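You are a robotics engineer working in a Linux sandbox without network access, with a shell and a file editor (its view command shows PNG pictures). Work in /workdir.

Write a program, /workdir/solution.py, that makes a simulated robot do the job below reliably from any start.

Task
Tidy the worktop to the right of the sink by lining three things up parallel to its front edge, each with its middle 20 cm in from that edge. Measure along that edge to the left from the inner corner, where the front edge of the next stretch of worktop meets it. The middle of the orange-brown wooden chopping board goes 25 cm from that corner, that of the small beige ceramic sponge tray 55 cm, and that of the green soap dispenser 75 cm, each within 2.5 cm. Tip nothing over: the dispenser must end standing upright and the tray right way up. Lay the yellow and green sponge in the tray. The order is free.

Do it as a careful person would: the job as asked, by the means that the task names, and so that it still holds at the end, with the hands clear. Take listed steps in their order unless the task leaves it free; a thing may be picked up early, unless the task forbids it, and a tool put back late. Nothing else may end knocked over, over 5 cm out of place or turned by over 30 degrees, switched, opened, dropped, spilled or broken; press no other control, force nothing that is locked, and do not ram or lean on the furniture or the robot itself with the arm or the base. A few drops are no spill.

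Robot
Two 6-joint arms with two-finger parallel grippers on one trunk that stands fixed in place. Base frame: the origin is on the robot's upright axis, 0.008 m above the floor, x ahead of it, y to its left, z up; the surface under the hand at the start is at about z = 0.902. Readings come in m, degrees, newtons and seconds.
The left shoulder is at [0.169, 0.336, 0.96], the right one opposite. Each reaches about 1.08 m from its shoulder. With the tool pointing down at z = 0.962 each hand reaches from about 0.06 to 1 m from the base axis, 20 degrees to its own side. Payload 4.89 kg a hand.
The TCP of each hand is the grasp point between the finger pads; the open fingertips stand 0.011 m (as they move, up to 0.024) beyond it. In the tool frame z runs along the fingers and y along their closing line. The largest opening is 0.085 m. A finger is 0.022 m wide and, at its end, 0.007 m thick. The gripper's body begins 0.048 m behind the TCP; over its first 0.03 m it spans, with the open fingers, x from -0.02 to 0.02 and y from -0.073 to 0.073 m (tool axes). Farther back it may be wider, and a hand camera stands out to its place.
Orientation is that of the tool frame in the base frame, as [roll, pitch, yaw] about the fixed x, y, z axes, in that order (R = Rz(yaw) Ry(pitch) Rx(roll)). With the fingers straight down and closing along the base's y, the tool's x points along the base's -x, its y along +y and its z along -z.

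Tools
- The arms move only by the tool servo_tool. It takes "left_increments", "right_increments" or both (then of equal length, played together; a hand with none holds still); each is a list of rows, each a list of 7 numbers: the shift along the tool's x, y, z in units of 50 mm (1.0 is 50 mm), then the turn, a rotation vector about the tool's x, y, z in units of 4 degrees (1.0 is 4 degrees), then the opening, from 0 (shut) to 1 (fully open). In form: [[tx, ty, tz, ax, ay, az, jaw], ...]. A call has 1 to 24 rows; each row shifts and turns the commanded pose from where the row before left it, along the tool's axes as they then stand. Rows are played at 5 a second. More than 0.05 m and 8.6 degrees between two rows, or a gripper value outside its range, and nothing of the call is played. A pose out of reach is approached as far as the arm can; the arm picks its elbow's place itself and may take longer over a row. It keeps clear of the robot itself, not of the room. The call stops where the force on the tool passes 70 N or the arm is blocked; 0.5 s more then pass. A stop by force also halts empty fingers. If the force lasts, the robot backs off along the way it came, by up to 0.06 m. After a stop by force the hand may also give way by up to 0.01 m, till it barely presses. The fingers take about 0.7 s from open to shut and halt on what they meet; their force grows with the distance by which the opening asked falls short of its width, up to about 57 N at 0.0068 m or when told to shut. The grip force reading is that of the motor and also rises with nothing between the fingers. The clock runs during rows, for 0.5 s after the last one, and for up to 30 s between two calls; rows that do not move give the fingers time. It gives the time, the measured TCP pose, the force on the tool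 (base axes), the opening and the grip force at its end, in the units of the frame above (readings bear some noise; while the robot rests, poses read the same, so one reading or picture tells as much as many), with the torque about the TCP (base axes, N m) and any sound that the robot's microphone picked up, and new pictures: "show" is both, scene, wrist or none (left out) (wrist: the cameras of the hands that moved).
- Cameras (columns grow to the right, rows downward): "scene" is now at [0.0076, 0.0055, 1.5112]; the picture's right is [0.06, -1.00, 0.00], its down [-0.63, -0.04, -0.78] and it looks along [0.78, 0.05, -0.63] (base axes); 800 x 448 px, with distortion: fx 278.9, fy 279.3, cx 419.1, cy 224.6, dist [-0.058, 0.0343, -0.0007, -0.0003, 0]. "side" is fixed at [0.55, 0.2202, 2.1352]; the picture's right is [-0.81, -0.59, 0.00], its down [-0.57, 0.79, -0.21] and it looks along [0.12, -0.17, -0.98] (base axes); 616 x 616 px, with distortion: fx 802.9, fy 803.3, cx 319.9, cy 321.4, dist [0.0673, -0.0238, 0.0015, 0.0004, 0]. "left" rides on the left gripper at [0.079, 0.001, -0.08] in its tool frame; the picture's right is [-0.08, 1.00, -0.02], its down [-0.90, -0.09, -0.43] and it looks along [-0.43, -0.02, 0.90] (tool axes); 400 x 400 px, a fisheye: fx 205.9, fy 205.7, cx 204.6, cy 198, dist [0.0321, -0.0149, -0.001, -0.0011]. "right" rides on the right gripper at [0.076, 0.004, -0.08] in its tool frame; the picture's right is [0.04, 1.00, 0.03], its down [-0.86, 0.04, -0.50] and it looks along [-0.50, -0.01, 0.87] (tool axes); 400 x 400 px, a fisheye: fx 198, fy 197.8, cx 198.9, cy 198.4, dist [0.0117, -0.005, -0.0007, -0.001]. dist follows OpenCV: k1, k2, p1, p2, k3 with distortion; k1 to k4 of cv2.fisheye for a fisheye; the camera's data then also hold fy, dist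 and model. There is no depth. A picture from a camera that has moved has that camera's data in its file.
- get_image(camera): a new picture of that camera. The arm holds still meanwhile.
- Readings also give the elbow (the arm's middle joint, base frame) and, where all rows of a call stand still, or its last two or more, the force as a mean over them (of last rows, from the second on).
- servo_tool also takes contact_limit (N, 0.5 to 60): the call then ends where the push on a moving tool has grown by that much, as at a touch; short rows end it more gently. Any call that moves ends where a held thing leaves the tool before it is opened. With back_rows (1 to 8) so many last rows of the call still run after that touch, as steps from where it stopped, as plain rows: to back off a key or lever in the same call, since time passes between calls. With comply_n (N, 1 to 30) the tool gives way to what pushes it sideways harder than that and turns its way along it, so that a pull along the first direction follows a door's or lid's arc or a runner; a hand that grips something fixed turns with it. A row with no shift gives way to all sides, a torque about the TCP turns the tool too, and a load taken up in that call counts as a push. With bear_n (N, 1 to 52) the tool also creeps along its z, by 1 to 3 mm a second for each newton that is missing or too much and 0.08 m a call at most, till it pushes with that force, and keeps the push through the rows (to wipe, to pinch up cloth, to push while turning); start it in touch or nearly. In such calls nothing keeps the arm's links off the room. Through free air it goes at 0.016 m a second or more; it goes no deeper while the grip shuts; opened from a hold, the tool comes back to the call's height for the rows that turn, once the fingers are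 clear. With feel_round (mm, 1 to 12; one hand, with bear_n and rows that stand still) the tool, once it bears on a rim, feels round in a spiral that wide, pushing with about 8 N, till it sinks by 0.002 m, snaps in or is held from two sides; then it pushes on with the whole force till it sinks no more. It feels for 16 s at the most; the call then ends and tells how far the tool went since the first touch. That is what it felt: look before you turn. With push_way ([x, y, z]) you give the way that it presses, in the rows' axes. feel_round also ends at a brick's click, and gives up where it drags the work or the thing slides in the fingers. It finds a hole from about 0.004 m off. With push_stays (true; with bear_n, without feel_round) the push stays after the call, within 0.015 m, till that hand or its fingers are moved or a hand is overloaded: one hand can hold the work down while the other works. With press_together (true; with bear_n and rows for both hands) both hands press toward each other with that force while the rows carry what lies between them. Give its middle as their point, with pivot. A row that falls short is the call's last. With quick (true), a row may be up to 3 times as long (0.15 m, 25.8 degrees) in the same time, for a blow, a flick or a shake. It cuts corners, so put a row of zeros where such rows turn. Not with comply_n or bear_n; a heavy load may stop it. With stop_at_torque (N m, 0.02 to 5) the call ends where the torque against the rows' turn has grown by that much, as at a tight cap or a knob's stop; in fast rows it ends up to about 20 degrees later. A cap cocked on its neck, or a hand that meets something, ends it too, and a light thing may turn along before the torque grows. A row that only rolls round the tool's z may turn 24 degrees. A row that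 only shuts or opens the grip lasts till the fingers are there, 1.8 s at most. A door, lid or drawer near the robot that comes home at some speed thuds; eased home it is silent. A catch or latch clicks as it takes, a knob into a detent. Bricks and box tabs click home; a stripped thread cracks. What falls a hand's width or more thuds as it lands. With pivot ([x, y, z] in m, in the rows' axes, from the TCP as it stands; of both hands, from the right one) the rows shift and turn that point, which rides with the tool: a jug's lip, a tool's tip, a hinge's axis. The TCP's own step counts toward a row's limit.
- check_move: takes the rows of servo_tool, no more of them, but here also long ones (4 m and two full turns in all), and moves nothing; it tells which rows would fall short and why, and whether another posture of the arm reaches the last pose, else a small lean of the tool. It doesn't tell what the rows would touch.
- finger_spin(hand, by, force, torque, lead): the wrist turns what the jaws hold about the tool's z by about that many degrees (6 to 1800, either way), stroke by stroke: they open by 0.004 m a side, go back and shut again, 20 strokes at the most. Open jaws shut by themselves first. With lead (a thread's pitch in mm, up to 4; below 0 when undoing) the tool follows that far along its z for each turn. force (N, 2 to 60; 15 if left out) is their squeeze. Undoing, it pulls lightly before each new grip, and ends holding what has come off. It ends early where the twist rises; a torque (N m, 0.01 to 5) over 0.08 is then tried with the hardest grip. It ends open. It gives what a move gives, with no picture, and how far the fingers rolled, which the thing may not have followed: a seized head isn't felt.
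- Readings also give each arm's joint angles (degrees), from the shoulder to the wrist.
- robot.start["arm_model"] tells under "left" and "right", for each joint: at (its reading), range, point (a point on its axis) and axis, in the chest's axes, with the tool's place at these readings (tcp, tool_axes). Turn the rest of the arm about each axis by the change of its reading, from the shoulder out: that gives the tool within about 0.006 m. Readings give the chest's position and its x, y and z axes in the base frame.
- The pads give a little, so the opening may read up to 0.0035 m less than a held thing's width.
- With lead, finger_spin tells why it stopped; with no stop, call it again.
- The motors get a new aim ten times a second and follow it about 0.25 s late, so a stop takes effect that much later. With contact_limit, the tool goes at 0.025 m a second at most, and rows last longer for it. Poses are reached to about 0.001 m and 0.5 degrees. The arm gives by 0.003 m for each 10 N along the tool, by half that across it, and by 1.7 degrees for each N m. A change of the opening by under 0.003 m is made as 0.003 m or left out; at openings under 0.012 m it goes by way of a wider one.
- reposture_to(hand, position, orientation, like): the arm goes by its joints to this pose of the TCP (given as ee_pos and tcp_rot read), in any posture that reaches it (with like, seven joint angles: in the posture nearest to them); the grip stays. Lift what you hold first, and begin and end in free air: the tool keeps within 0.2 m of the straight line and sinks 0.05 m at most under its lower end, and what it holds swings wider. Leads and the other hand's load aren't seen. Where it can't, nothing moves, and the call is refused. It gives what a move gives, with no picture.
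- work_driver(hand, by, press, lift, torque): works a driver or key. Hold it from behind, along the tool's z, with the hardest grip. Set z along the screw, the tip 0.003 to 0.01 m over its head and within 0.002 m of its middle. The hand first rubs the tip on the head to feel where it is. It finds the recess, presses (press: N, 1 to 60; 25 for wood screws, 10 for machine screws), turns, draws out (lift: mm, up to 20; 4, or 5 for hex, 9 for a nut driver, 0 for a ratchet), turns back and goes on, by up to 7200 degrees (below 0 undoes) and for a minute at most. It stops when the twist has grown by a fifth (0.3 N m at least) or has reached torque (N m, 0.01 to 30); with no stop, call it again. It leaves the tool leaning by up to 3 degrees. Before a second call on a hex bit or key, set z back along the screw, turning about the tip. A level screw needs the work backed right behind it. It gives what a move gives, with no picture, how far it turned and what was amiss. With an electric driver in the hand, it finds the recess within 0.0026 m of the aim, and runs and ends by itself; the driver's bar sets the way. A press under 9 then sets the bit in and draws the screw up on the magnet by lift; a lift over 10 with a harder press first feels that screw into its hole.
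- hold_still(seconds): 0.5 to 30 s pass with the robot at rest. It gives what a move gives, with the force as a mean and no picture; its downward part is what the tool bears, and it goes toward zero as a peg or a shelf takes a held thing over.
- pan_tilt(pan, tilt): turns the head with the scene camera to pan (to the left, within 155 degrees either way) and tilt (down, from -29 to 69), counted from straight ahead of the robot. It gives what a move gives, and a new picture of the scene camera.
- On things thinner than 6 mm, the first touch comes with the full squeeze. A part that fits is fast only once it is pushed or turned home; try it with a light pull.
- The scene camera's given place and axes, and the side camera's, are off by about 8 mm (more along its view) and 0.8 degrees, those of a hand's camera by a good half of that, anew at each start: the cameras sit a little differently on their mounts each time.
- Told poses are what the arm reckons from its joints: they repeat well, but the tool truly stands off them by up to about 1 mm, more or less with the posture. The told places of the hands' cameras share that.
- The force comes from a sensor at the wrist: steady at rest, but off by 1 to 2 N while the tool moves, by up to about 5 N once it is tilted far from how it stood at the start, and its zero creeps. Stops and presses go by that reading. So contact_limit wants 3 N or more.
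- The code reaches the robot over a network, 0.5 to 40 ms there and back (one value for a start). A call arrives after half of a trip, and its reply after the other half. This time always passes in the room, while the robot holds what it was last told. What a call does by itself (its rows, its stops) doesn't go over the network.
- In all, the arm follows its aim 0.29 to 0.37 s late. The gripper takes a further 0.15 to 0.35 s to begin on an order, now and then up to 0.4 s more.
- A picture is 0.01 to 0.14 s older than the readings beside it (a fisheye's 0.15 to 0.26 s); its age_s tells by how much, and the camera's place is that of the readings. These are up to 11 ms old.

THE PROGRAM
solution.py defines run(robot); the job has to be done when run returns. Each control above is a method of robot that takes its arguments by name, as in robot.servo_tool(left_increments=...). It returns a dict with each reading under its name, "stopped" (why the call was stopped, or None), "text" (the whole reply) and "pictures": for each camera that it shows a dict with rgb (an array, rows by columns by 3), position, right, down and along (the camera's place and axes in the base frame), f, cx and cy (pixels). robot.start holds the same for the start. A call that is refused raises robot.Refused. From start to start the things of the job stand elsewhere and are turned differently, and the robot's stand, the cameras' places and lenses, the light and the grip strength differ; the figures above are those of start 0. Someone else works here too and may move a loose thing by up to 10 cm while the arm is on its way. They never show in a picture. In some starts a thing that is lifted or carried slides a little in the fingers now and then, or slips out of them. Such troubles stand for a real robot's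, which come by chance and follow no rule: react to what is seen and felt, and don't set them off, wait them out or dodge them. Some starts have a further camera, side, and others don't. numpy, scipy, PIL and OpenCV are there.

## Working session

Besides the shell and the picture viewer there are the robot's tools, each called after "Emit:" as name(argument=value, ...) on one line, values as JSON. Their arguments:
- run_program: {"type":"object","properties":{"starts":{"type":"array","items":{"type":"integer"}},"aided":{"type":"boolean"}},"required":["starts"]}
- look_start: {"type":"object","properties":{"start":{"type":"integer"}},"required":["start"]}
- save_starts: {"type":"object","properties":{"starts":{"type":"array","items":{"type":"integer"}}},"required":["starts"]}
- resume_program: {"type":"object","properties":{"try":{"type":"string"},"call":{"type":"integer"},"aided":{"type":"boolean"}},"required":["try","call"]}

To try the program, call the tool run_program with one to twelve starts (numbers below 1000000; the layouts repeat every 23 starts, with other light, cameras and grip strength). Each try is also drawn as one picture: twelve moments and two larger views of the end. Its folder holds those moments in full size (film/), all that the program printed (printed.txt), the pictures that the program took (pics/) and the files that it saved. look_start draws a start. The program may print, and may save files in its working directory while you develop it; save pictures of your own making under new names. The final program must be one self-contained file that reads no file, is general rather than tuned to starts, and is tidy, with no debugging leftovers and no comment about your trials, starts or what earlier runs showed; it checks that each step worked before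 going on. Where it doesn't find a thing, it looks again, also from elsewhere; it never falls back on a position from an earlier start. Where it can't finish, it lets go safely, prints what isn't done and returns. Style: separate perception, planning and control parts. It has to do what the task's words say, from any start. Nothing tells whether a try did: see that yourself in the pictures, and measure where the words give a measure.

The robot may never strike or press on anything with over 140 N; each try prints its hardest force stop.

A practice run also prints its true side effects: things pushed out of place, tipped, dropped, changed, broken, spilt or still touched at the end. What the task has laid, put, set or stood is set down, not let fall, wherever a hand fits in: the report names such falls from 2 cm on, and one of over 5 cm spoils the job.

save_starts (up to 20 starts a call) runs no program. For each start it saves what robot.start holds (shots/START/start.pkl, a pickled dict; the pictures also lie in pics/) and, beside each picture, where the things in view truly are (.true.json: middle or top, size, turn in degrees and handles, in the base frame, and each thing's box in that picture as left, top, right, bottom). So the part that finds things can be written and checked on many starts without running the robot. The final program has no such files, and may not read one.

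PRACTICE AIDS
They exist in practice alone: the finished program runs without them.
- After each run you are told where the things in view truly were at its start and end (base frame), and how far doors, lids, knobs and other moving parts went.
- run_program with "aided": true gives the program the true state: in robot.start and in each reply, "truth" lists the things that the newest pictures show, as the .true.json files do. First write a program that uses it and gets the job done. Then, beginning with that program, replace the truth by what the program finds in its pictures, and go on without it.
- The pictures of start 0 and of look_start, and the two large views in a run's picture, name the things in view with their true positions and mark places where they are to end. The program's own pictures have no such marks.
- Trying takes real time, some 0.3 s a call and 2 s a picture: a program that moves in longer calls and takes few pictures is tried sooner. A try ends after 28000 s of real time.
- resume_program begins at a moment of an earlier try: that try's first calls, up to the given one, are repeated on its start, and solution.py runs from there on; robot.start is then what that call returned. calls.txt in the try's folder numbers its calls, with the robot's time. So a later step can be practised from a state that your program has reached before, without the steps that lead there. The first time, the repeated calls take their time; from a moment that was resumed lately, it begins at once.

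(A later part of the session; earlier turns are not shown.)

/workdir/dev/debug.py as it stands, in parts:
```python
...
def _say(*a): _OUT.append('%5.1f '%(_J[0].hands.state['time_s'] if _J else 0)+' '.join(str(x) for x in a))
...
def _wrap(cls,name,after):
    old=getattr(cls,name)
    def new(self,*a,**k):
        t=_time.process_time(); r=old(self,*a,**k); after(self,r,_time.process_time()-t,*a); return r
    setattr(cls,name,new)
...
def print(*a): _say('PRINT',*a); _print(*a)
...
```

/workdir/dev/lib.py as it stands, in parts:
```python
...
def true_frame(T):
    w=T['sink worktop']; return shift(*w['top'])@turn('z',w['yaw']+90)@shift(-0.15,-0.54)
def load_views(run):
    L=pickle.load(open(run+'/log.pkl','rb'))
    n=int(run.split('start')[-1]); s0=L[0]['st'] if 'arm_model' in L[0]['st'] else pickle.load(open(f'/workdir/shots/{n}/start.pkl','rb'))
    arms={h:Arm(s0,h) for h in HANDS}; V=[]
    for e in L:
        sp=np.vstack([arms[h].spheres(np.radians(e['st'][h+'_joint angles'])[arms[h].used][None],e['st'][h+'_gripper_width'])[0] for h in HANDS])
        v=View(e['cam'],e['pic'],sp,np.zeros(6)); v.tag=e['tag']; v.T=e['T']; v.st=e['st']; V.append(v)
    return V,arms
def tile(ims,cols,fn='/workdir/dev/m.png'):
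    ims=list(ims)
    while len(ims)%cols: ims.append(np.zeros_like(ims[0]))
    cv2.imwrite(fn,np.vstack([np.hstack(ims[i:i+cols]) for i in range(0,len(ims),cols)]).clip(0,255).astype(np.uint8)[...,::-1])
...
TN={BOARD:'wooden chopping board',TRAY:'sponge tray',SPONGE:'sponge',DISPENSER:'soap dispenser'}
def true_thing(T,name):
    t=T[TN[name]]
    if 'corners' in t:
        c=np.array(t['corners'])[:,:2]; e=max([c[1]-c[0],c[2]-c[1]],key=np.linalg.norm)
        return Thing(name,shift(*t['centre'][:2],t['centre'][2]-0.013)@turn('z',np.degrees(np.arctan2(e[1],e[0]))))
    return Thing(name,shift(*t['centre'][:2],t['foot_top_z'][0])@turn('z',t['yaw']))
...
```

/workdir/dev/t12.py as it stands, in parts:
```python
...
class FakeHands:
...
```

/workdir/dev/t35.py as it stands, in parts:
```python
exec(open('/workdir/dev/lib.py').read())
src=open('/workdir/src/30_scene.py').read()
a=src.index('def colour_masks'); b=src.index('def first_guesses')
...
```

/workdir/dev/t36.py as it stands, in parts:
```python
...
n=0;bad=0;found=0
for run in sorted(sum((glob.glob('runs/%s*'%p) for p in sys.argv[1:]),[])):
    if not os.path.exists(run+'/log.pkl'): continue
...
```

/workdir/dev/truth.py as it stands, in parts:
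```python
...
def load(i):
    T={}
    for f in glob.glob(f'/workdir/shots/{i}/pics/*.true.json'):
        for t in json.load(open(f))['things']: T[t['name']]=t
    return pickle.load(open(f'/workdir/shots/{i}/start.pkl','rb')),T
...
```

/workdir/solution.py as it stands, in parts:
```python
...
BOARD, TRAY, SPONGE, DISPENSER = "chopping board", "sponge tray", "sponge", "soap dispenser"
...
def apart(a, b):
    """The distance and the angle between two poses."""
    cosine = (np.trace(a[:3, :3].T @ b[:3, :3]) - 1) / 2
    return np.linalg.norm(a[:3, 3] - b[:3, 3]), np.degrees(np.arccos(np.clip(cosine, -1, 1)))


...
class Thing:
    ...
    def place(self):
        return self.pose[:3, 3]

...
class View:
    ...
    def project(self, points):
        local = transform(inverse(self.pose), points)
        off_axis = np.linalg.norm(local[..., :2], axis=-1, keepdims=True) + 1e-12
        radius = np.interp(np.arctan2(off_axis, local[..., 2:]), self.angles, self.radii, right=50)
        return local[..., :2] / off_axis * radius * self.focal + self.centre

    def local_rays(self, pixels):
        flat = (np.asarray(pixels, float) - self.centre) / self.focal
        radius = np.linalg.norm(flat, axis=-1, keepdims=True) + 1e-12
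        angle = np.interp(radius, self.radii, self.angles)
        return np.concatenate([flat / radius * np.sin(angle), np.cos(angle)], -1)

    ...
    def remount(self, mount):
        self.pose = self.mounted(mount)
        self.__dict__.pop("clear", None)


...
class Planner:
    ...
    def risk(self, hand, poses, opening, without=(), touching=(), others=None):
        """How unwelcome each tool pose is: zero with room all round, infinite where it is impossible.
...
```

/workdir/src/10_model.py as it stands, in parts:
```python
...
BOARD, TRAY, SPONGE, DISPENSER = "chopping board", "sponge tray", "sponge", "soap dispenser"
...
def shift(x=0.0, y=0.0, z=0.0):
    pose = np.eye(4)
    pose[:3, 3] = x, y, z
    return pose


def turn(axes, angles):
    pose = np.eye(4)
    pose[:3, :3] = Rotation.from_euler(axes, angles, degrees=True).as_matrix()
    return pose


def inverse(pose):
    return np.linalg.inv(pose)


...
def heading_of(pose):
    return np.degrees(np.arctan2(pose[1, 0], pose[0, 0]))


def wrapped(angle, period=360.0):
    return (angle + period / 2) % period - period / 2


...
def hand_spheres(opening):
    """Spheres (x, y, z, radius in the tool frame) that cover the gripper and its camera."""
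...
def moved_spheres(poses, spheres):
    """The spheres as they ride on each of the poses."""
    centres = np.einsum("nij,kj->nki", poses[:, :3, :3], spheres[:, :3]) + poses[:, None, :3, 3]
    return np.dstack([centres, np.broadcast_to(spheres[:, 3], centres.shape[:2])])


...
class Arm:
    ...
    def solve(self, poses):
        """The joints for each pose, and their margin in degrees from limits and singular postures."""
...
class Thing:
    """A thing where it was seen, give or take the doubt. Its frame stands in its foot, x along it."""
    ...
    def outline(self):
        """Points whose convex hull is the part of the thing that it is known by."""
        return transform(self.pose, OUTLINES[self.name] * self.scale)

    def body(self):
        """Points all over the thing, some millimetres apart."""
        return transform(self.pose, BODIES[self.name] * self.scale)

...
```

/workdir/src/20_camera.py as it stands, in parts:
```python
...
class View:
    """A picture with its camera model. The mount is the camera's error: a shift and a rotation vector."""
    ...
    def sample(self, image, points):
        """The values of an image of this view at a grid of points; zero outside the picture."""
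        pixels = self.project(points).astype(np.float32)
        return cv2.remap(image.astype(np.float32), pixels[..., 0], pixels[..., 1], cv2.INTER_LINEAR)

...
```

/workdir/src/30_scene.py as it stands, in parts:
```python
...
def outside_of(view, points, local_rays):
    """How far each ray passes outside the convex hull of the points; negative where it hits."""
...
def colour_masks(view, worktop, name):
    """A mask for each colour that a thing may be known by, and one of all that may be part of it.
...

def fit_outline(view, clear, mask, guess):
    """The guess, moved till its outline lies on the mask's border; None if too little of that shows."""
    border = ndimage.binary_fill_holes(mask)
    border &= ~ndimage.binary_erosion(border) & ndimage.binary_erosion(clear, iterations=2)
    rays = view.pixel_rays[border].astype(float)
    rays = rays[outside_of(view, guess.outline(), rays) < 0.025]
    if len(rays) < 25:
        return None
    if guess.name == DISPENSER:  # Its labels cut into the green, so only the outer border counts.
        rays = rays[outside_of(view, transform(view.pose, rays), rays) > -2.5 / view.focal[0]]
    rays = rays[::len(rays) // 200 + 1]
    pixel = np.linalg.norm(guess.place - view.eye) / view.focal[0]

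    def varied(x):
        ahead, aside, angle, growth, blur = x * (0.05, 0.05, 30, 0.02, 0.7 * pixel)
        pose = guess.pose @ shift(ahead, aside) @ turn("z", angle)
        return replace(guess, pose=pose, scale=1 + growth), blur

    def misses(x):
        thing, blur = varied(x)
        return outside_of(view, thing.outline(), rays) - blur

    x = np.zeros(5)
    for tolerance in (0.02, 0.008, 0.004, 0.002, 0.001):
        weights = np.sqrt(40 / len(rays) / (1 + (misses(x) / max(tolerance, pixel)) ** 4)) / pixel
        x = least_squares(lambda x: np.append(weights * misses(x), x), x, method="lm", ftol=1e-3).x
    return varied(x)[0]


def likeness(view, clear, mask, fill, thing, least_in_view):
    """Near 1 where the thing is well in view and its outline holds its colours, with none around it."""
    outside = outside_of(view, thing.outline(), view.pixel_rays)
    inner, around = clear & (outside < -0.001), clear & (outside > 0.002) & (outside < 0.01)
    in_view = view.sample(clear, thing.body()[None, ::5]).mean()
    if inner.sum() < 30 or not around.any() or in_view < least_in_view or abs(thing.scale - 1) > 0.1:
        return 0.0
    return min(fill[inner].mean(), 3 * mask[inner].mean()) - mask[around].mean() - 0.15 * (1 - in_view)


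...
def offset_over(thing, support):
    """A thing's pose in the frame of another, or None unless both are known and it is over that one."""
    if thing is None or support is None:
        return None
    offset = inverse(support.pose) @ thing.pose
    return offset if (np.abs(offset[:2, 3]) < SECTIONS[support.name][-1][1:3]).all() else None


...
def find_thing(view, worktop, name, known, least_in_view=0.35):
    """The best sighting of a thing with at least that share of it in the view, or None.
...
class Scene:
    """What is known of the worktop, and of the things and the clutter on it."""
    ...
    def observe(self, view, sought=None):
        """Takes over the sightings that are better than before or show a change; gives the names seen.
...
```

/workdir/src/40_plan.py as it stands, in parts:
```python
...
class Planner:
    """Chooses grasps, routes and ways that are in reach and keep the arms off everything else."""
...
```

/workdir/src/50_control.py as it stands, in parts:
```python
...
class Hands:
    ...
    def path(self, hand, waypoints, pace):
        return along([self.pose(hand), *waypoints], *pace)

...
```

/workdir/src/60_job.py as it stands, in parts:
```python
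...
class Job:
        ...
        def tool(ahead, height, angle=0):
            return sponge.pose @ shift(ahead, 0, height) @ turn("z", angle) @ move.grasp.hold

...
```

```bash
cd /workdir && cat > dev/t37.py <<'E'
exec(open('/workdir/dev/lib.py').read())
import json
def pic_view(run,n,opening):
    s=int(run.split('start')[1]); st=pickle.load(open(f'shots/{s}/start.pkl','rb')); h=n.split('_')[1]
    T={}
    for f in glob.glob(f'shots/{s}/pics/*.true.json'):
        d=json.load(open(f)); d=d if isinstance(d,list) else next(v for v in d.values() if isinstance(v,list))
        T.update({t['name']:t for t in d})
    v0=View(h,st['pictures'][h],np.zeros((0,4)),np.zeros(6)); tool0=shift(*st[h+'_ee_pos'])@turn('xyz',st[h+'_tcp_rot'])
    p=json.load(open(f'runs/{run}/pics/{n}.json')); p['rgb']=cv2.imread(f'runs/{run}/pics/{n}.png')[...,::-1].copy()
    v=View(h,p,np.zeros((0,4)),np.zeros(6)); tool=v.told@inverse(v0.told)@tool0
    v.robot_spheres=moved_spheres(tool[None],hand_spheres(opening))[0]
    return v,true_frame(T),T
if __name__=='__main__':
  ims=[]
  for run,n,o in [('024_start118','159_right',.042),('024_start118','204_right',.042),('023_start106','193_left',.028),('023_start106','190_left',.028)]:
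    v,W,T=pic_view(run,n,o); K={TRAY:Thing(TRAY,W@shift(.2,.55)@turn('z',90))}
    masks,fill=colour_masks(v,W,TRAY); m=masks[0]&v.clear; im=v.rgb.copy(); im[~v.clear]//=3; im[m&~ndimage.binary_erosion(m)]=(255,0,255)
    th=fit_outline(v,v.clear,m,K[TRAY]); o=outside_of(v,th.outline(),v.pixel_rays); inner=v.clear&(o<-.001); around=v.clear&(o>.002)&(o<.01); im[np.abs(o)<.0004]=(255,255,0); im[inner&~fill]=(0,120,255)
    print(run,n,'fill %.2f mask %.2f around %.2f inview %.2f scale %.2f'%(fill[inner].mean(),m[inner].mean(),m[around].mean(),v.sample(v.clear,th.body()[None,::5]).mean(),th.scale),'score %.2f'%likeness(v,v.clear,m,fill,th,.35))
    ims.append(im[::-1,::-1])
  tile(ims,4)
  for run in ['023_start107','024_start115']:
    for f in sorted(glob.glob(f'runs/{run}/pics/0[5-7]*_right.png')):
        v,W,T=pic_view(run,os.path.basename(f)[:-4],.085); b=true_thing(T,BOARD); t=find_thing(v,W,BOARD,{BOARD:b})
        print(run,os.path.basename(f),None if t is None else (np.round(1000*(t.place-b.place)[:2]),round(wrapped(heading_of(t.pose)-heading_of(b.pose),180))))
E
python dev/t37.py
```

```text
024_start118 159_right fill 0.94 mask 0.51 around 0.00 inview 0.83 scale 0.93 score 0.91
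024_start118 204_right fill 0.87 mask 0.67 around 0.00 inview 0.95 scale 0.91 score 0.86
023_start106 193_left fill 0.86 mask 0.42 around 0.28 inview 0.96 scale 0.89 score 0.00
023_start106 190_left fill 0.95 mask 0.55 around 0.00 inview 0.97 scale 0.99 score 0.95
023_start107 055_right.png (array([1., 1.]), -1)
023_start107 058_right.png (array([1., 1.]), -1)
023_start107 062_right.png (array([1., 1.]), -1)
023_start107 065_right.png (array([ 8., -3.]), 0)
023_start107 070_right.png (array([1., 1.]), -1)
023_start107 074_right.png (array([1., 2.]), -1)
023_start107 078_right.png (array([1., 2.]), -1)
024_start115 055_right.png (array([ 2., -3.]), 0)
024_start115 058_right.png (array([  3., -93.]), 1)
024_start115 063_right.png (array([  3., -94.]), 1)
024_start115 068_right.png (array([  3., -96.]), 0)
024_start115 071_right.png (array([  3., -97.]), 0)
024_start115 075_right.png (array([  3., -97.]), 0)
024_start115 078_right.png (array([  4., -98.]), 0)
```

View /workdir/dev/m.png

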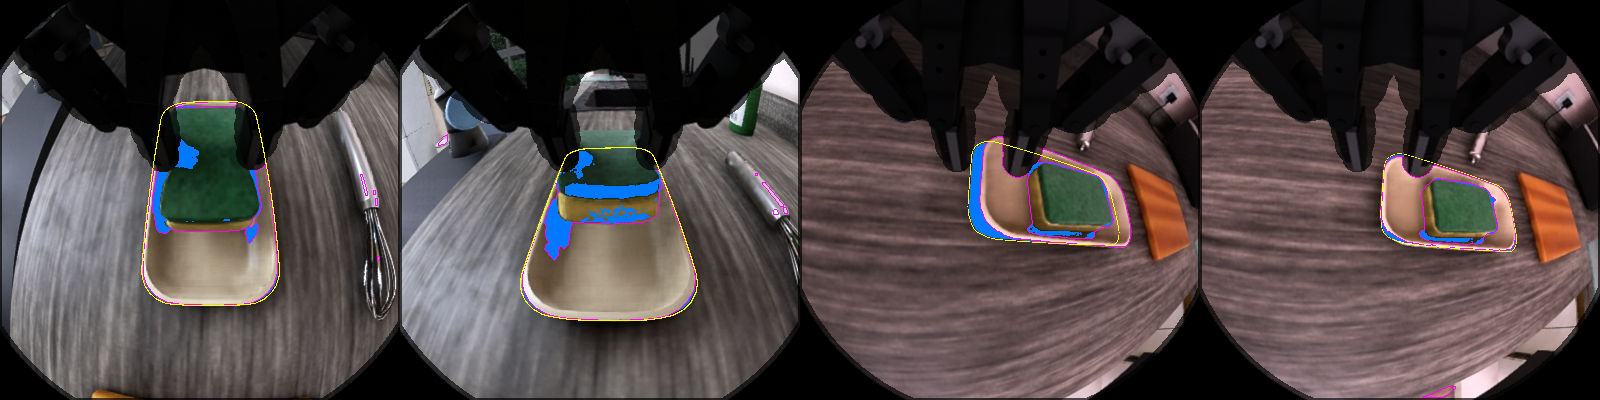

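```bash
cd /workdir && cp solution.py dev/solution_23of23.py && cp -r src dev/src_23of23 && python - <<'E'
p='src/30_scene.py'; s=open(p).read()
old=s[s.index('def fit_outline'):s.index('    rays = rays[outside_of(view, guess.outline(), rays) < 0.025]')]
new='''def outer_border(mask, clear, middle):
    """The pixels on a mask's border that face away from the middle, unlike those round what covers it."""
    solid = ndimage.binary_fill_holes(mask)
    border = solid & ~ndimage.binary_erosion(solid) & ndimage.binary_erosion(clear, iterations=2)
    pixels = np.argwhere(border)[:, ::-1]
    inward = np.column_stack([ndimage.sobel(solid.astype(float), axis)[border] for axis in (1, 0)])
    return pixels[np.sum(inward * (middle - pixels), 1) > 0]


def fit_outline(view, clear, mask, guess):
    """The guess, moved till its outline lies on the mask's border; None if too little of that shows."""
    rays = view.local_rays(outer_border(mask, clear, view.project(guess.outline().mean(0))))
'''
open(p,'w').write(s.replace(old,new))
E
cat > dev/t38.py <<'E'
exec(open('/workdir/dev/lib.py').read())
def part(f):
    s=open(f).read(); return s[s.index('def fit_outline'):s.index('def likeness')]
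variants={'old':part('/workdir/dev/src_23of23/30_scene.py'),'new':part('/workdir/src/30_scene.py')}
R=[]
for run in sorted(sum((glob.glob('runs/%s*'%p) for p in sys.argv[2:]),[])):
    if not os.path.exists(run+'/log.pkl'): continue
    V,arms=load_views(run); L=pickle.load(open(run+'/log.pkl','rb'))
    for i,(v,e) in enumerate(zip(V,L)):
      v.remount(e['mount']); W=e['worktop']; K={n:Thing(n,*t) for n,t in e['things'].items()}
      for name in K:
        if TN[name] not in v.T: continue
        tr=true_thing(v.T,name)
        if np.linalg.norm(tr.place-v.eye)>0.36 or abs(tr.place[2]-W[2,3])>0.007 or v.sample(v.clear,tr.body()[None,::5]).mean()<.35: continue
        row=[run[5:],i,name,name==TRAY and offset_over(K.get(SPONGE),K[TRAY]) is not None]
        for k,s in variants.items():
            exec(s); t=find_thing(v,W,name,K)
            row.append([np.nan]*4 if t is None else [1000*np.linalg.norm((t.place-tr.place)[:2]),abs(wrapped(heading_of(t.pose)-heading_of(tr.pose),180))*(name!=DISPENSER),t.scale,t.doubt*1000])
        R.append(row)
    pickle.dump(R,open(sys.argv[1],'wb'))
E
python dev/t37.py; (OMP_NUM_THREADS=1 timeout 540 python dev/t38.py /tmp/r1.pkl 022 021 015_start6 > /tmp/a.txt 2>&1 &) ; OMP_NUM_THREADS=1 timeout 540 python dev/t38.py /tmp/r2.pkl 020; cat /tmp/a.txt
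```

```text
024_start118 159_right fill 0.94 mask 0.52 around 0.00 inview 0.83 scale 0.94 score 0.91
024_start118 204_right fill 0.87 mask 0.67 around 0.00 inview 0.95 scale 0.91 score 0.86
023_start106 193_left fill 0.95 mask 0.53 around 0.00 inview 0.94 scale 0.98 score 0.94
023_start106 190_left fill 0.95 mask 0.55 around 0.00 inview 0.97 scale 0.99 score 0.95
023_start107 055_right.png (array([1., 1.]), -1)
023_start107 058_right.png (array([1., 1.]), -1)
023_start107 062_right.png (array([1., 1.]), -1)
023_start107 065_right.png (array([1., 2.]), -1)
023_start107 070_right.png (array([1., 1.]), -1)
023_start107 074_right.png (array([1., 2.]), -1)
023_start107 078_right.png (array([1., 2.]), -1)
024_start115 055_right.png (array([ 2., -3.]), 0)
024_start115 058_right.png (array([  3., -93.]), 1)
024_start115 063_right.png (array([  3., -94.]), 1)
024_start115 068_right.png (array([  3., -96.]), 0)
024_start115 071_right.png (array([  3., -97.]), 0)
024_start115 075_right.png (array([  3., -97.]), 0)
024_start115 078_right.png (array([  4., -98.]), 0)
```

```bash
cd /workdir && while pgrep -f t38.py >/dev/null; do sleep 3; done; cat > dev/t39.py <<'E'
import pickle,numpy as np
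R=pickle.load(open('/tmp/r1.pkl','rb'))+pickle.load(open('/tmp/r2.pkl','rb'))
print(len({r[0] for r in R}),'runs')
for key in sorted({(r[2],r[3]) for r in R}):
    for j,k in ((4,'old'),(5,'new')):
        a=np.array([r[j] for r in R if (r[2],r[3])==key])
        print(key,k,len(a),'miss',np.isnan(a[:,0]).sum(),'err med %.1f p95 %.1f | ang p95 %.1f | scale p2 %.3f med %.3f p98 %.3f'%(np.nanmedian(a[:,0]),np.nanpercentile(a[:,0],95),np.nanpercentile(a[:,1],95),*np.nanpercentile(a[:,2],[2,50,98])))
for r in R:
    if np.isnan(r[4][0])!=np.isnan(r[5][0]) or r[5][0]>r[4][0]+2.5: print(*r[:4],np.round(r[4],2),np.round(r[5],2))
E
python dev/t39.py
```

```text
23 runs
('chopping board', False) old 276 miss 9 err med 2.5 p95 7.5 | ang p95 0.8 | scale p2 0.943 med 0.984 p98 0.999
('chopping board', False) new 276 miss 5 err med 2.3 p95 4.6 | ang p95 0.8 | scale p2 0.958 med 0.984 p98 0.999
('soap dispenser', False) old 267 miss 19 err med 3.8 p95 7.4 | ang p95 0.0 | scale p2 0.917 med 0.971 p98 1.024
('soap dispenser', False) new 267 miss 15 err med 3.8 p95 7.5 | ang p95 0.0 | scale p2 0.916 med 0.971 p98 1.024
('sponge', False) old 256 miss 2 err med 1.8 p95 5.8 | ang p95 1.5 | scale p2 0.986 med 1.005 p98 1.022
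('sponge', False) new 256 miss 1 err med 1.9 p95 6.5 | ang p95 1.6 | scale p2 0.985 med 1.004 p98 1.022
('sponge tray', False) old 206 miss 10 err med 1.0 p95 17.7 | ang p95 2.9 | scale p2 0.950 med 0.990 p98 1.009
('sponge tray', False) new 206 miss 10 err med 1.0 p95 18.2 | ang p95 2.8 | scale p2 0.948 med 0.991 p98 1.008
('sponge tray', True) old 135 miss 10 err med 1.1 p95 10.4 | ang p95 2.0 | scale p2 0.945 med 0.986 p98 0.997
('sponge tray', True) new 135 miss 6 err med 0.9 p95 12.2 | ang p95 1.2 | scale p2 0.966 med 0.988 p98 1.007
015_start65 25 soap dispenser False [ 7.19  0.    0.98 12.24] [11.12  0.    0.96 12.69]
015_start65 37 sponge tray True [nan nan nan nan] [1.94 0.64 1.   7.15]
021_start48 30 soap dispenser False [nan nan nan nan] [8.36 0.   1.   8.15]
021_start54 45 soap dispenser False [nan nan nan nan] [ 5.51  0.    0.91 22.91]
021_start67 15 chopping board False [nan nan nan nan] [14.59  0.26  0.92 16.35]
022_start49 60 sponge tray False [10.04  9.45  0.99  9.79] [21.66  0.06  1.   10.67]
022_start49 61 sponge tray False [0.63 0.23 0.99 8.54] [12.41  0.11  0.95 13.34]
022_start55 32 soap dispenser False [nan nan nan nan] [5.72 0.   0.96 9.12]
022_start58 45 sponge tray True [1.45 0.16 0.99 3.91] [3.99 0.47 1.01 4.34]
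022_start66 9 chopping board False [nan nan nan nan] [2.72 0.26 0.99 4.25]
022_start66 34 soap dispenser False [ 2.37  0.    0.95 13.13] [ 5.12  0.    0.95 12.65]
022_start66 37 sponge False [ 5.79  1.18  0.95 10.93] [22.13 89.61  0.97  7.72]
020_start47 11 chopping board False [nan nan nan nan] [ 9.55  0.71  0.95 11.91]
020_start47 37 sponge tray True [nan nan nan nan] [0.58 0.18 0.99 8.81]
020_start48 33 soap dispenser False [nan nan nan nan] [ 3.67  0.    0.91 22.81]
020_start51 43 sponge tray True [nan nan nan nan] [12.3   0.54  0.96 11.17]
020_start53 40 soap dispenser False [ 0.97  0.    0.95 11.95] [ 5.59  0.    0.96 10.41]
020_start57 33 soap dispenser False [nan nan nan nan] [ 2.88  0.    0.91 20.48]
020_start57 40 sponge False [nan nan nan nan] [23.09  0.16  0.9  24.43]
020_start59 11 chopping board False [7.18 0.32 0.95 8.87] [56.44 89.8   0.91 24.15]
020_start59 32 sponge tray True [nan nan nan nan] [0.44 0.14 0.99 4.35]
020_start60 40 soap dispenser False [ 4.99  0.    0.9  25.35] [nan nan nan nan]
020_start61 41 soap dispenser False [2.65 0.   0.98 7.05] [13.61  0.    0.94 11.21]
020_start67 12 chopping board False [nan nan nan nan] [2.97 0.12 0.97 6.2 ]
```

```bash
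cd /workdir && cp dev/src_23of23/*.py src/ && cat src/*.py | cmp - dev/solution_23of23.py && cat > dev/over.py <<'E'
_wrap(Planner,'over_tray',lambda s,r,t,m,held:_say('OVER',None if r is None else np.round(apart(held,r),4),'risk here',s.risk(m.hand,(held@m.grasp.hold)[None],m.grasp.opening,(SPONGE,TRAY))))
E
cat src/*.py dev/debug.py dev/over.py > solution.py
```

```text
(no output)
```

Emit:
run_program(starts=[118], aided=true)

```text
start 118: the program ran to its end; ended at 284 s after 211 calls; force stops 0; side effects: none; picture: runs/026_start118/film.png
truly, at the start (base frame, m): soap dispenser middle [0.811, 0.11, 0.99], turned 80.0 degrees; sink worktop top [0.458, -0.12, 0.906], turned -97.0 degrees; wooden chopping board middle [0.417, -0.183, 0.915], turned -77.0 degrees; sponge tray middle [0.654, 0.098, 0.919], turned -93.0 degrees; sponge middle [0.81, -0.203, 0.919]; soap dispenser pump middle [0.809, 0.1, 1.095], slid to -0.0 (shut 0.0, open 0.013); whisk middle [0.66, -0.138, 0.922], turned -101.0 degrees; worktop socket left switch middle [0.892, -0.524, 1.134], turned to 10.0 degrees (shut -10.0, open 10.0); worktop socket right switch middle [0.889, -0.546, 1.134], turned to 10.0 degrees (shut -10.0, open 10.0)
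truly, at the end (base frame, m): soap dispenser middle [0.527, 0.079, 0.99], turned 80.0 degrees; sink worktop top [0.458, -0.12, 0.906], turned -97.0 degrees; wooden chopping board middle [0.475, -0.415, 0.915], turned -97.0 degrees; sponge tray middle [0.51, -0.117, 0.919], turned -96.0 degrees; sponge middle [0.51, -0.119, 0.923]
truly, parts that move: soap dispenser pump slides from 0 (shut) to 13 (open) mm: -0 at the start, -0 to -0 on the way, -0 at the end; worktop socket left switch turns from -10 (shut) to 10 (open) degrees: 10 at the start, 10 to 10 on the way, 10 at the end; worktop socket right switch turns from -10 (shut) to 10 (open) degrees: 10 at the start, 10 to 10 on the way, 10 at the end; baking cupboard door turns from 0 (shut) to 100 (open) degrees: 0 at the start, 0 to 0 on the way, 0 at the end
Starting again with the chopping board: it lies elsewhere now
Everything is in its place.
```

```bash
cd /workdir && cp dev/solution_23of23.py solution.py; grep -n "PLAN\|OVER\|PRINT" runs/026_start118/debug.txt; grep -B3 -A1 "OVER\|PRINT St" runs/026_start118/debug.txt | cut -c1-200; cat > dev/t40.py <<'E'
exec(open('/workdir/dev/t37.py').read().split("if __name__")[0])
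L=pickle.load(open('runs/026_start118/log.pkl','rb')); e=[e for e in L if e['cam']=='right'][-1]
rng=np.random.default_rng(0)
for n in ('157_right','159_right'):
    v,W,T=pic_view('024_start118',n,.042); v.remount(e['mount']); W=e['worktop']
    for k in range(8):
        K={TRAY:Thing(TRAY,shift(.511,-.118,W[2,3])@shift(*rng.normal(0,.002,2))@turn('z',-96+rng.normal(0,.5)))}
        t=find_thing(v,W,TRAY,K); f=fit_outline(v,v.clear,colour_masks(v,W,TRAY)[0][0]&v.clear,K[TRAY])
        print(n,'fit scale %.3f'%f.scale,None if t is None else (np.round(1000*(t.place[:2]-(.511,-.118))),round(t.scale,3),round(t.doubt,4)))
E
python dev/t40.py
```

```text
4: 44.9 PLAN chopping board right c1.0 g0.3 skew0 hop0 rough0 1.8s
8: 64.6 PRINT Starting again with the chopping board: it lies elsewhere now
10: 67.3 PLAN chopping board right c1.0 g0.3 skew0 hop0 rough0 1.9s
34:113.2 PLAN sponge tray left c0.6 g0.0 skew0 hop0 rough0 0.2s
52:154.7 PLAN sponge right c3.2 g0.1 skew8 hop12 rough0 7.5s
69:200.6 OVER [0.0025 0.7554] risk here [0.]
78:218.6 PLAN soap dispenser right c0.3 g0.0 skew36 hop0 rough0 0.6s
101:262.4 PLAN None 0.0s
105:281.7 PLAN None 0.0s
106:284.2 PRINT Everything is in its place.
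 61.1 #9 r oard(u0.470 v0.120 d4 s0.98 e[ 4 -3]/0 t0)
 61.1    servo r 4 {'contact_limit': 5.0} h0.0661 F [-0.3, -0.3, 0.1] M [0.04, -0.01, 0.0] w 0.0851 0.0 
 64.6 #10 r oard(u0.520 v0.156 d6 s0.98 e[ 3 -3]/-1 t0)
 64.6 PRINT Starting again with the chopping board: it lies elsewhere now
 67.3 #11 r oard(u0.520 v0.155 d6 s0.98 e[ 2 -3]/-1 t0)
--
196.1    servo r 9 {} h0.0721 F [0.4, 0.4, 0.2] M [-0.03, 0.09, 0.01] w 0.0416 2.7 
199.5 #33 held true centre [-1.6  0.6  9.6] tilt None foot -0.906
200.6 #34 r tray(u0.550 v0.200 d4 s0.99 e[-1  1]/0 t0)
200.6 OVER [0.0025 0.7554] risk here [0.]
200.6    servo r 11 {'contact_limit': 4.0} h0.0406 F [0.6, 0.3, 1.5] M [-0.06, 0.09, 0.01] w 0.0416 3.2 
157_right fit scale 0.978 (array([2., 1.]), np.float64(0.977), np.float64(0.0051))
157_right fit scale 0.978 (array([2., 1.]), np.float64(0.977), np.float64(0.0051))
157_right fit scale 0.978 (array([2., 1.]), np.float64(0.977), np.float64(0.0051))
157_right fit scale 0.978 (array([2., 1.]), np.float64(0.977), np.float64(0.0051))
157_right fit scale 0.978 (array([2., 1.]), np.float64(0.977), np.float64(0.0051))
157_right fit scale 0.978 (array([2., 1.]), np.float64(0.977), np.float64(0.0051))
157_right fit scale 0.978 (array([2., 1.]), np.float64(0.977), np.float64(0.0051))
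157_right fit scale 0.978 (array([2., 1.]), np.float64(0.977), np.float64(0.0051))
159_right fit scale 0.987 (array([-0.,  2.]), np.float64(0.987), np.float64(0.0047))
159_right fit scale 0.987 (array([-0.,  2.]), np.float64(0.987), np.float64(0.0047))
159_right fit scale 0.987 (array([-0.,  2.]), np.float64(0.987), np.float64(0.0047))
159_right fit scale 0.987 (array([-0.,  2.]), np.float64(0.987), np.float64(0.0047))
159_right fit scale 0.987 (array([-0.,  2.]), np.float64(0.987), np.float64(0.0047))
159_right fit scale 0.987 (array([-0.,  2.]), np.float64(0.987), np.float64(0.0047))
159_right fit scale 0.987 (array([-0.,  2.]), np.float64(0.987), np.float64(0.0047))
159_right fit scale 0.987 (array([-0.,  2.]), np.float64(0.987), np.float64(0.0047))
```

```bash
cd /workdir && cat > dev/t41.py <<'E'
exec(open('/workdir/dev/t12.py').read().split("if __name__")[0])
exec(open('/workdir/dev/t37.py').read().split("if __name__")[0])
L=pickle.load(open('runs/026_start118/log.pkl','rb')); e=L[34]
st=pickle.load(open('shots/118/start.pkl','rb')); h='right'
v,W,T=pic_view('024_start118','159_right',.042)
v0=View(h,st['pictures'][h],np.zeros((0,4)),np.zeros(6)); tool=v.told@inverse(v0.told)@shift(*st[h+'_ee_pos'])@turn('xyz',st[h+'_tcp_rot'])
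sc=Scene(e['worktop']); sc.things={n:Thing(n,*t) for n,t in e['things'].items()}; H=FakeHands(st); P=Planner(H,sc)
print(tool); arm=H.arms[h]; j,m=arm.solve(tool[None]); print(np.degrees(j),m,'risk',P.risk(h,tool[None],.072,(SPONGE,TRAY)))
rng=np.random.default_rng(0); poses=np.array([shift(*rng.normal(0,.002,3))@tool@turn('xyz',rng.normal(0,1,3)) for _ in range(40)])
print(P.risk(h,poses,.072,(SPONGE,TRAY)).round(1))
v.remount(e['mount']); seen=sc.observe(v,TRAY); print(seen,{n:(np.round(t.place,3),round(t.scale,2),round(t.doubt,4)) for n,t in sc.things.items()})
print('risk after',P.risk(h,tool[None],.072,(SPONGE,TRAY)))
sc.things={n:Thing(n,*t) for n,t in e['things'].items()}
out=[]
for k in range(30):
    v.remount(e['mount']+rng.normal(0,1,6)*([.0005]*3+[.001]*3)); t=find_thing(v,sc.worktop,TRAY,sc.things); out.append(None if t is None else round(t.scale,2))
print(*out)
E
python dev/t41.py; sed -n 118,142p runs/024_start118/calls.txt | tr '\n' ';'
```

```text
[[-0.096  -0.9953  0.009   0.5108]
 [-0.9954  0.096   0.0024 -0.117 ]
 [-0.0033 -0.0087 -1.      0.9766]
 [ 0.      0.      0.      1.    ]]
[[ 19.6509   9.1156 105.2979 114.945   90.0407 -64.8245]] [58.7021] risk [0.]
[0. 0. 0. 0. 0. 0. 0. 0. 0. 0. 0. 0. 0. 0. 0. 0. 0. 0. 0. 0. 0. 0. 0. 0. 0. 0. 0. 0. 0. 0. 0. 0. 0. 0. 0. 0. 0. 0. 0. 0.]
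{'sponge tray'} {'chopping board': (array([ 0.477, -0.417,  0.906]), np.float64(0.99), np.float64(0.0039)), 'sponge tray': (array([ 0.511, -0.116,  0.906]), np.float64(0.99), np.float64(0.0047)), 'soap dispenser': (array([0.813, 0.11 , 0.906]), np.float64(0.99), np.float64(0.0081)), 'sponge': (array([ 0.512, -0.117,  0.946]), 1.0, 0.05)}
risk after [0.]
0.95 0.96 0.96 0.98 0.97 0.95 0.98 0.97 0.98 0.99 0.98 0.97 0.98 0.97 0.97 0.97 0.97 0.98 None 0.99 0.98 0.95 0.98 0.98 0.97 0.95 0.98 0.98 0.98 0.99
118 168.6 s servo_tool;119 169.6 s hold_still;120 169.6 s get_image;121 171.6 s servo_tool;122 172.6 s hold_still;123 172.6 s get_image;124 174.0 s servo_tool;125 174.9 s servo_tool;126 176.7 s servo_tool;127 177.7 s hold_still;128 177.7 s get_image;129 183.2 s servo_tool;130 185.6 s servo_tool;131 186.6 s hold_still;132 186.6 s get_image;133 187.7 s hold_still;134 187.7 s get_image;135 193.5 s servo_tool;136 196.0 s servo_tool;137 197.0 s hold_still;138 197.0 s get_image;139 200.3 s servo_tool;140 201.5 s servo_tool;141 203.9 s servo_tool;142 205.0 s servo_tool;
```

```bash
cd /workdir && cat src/*.py > solution.py && cmp solution.py runs/024_start122/solution.py && echo "identical to the validated file"
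```

```text
identical to the validated file
```

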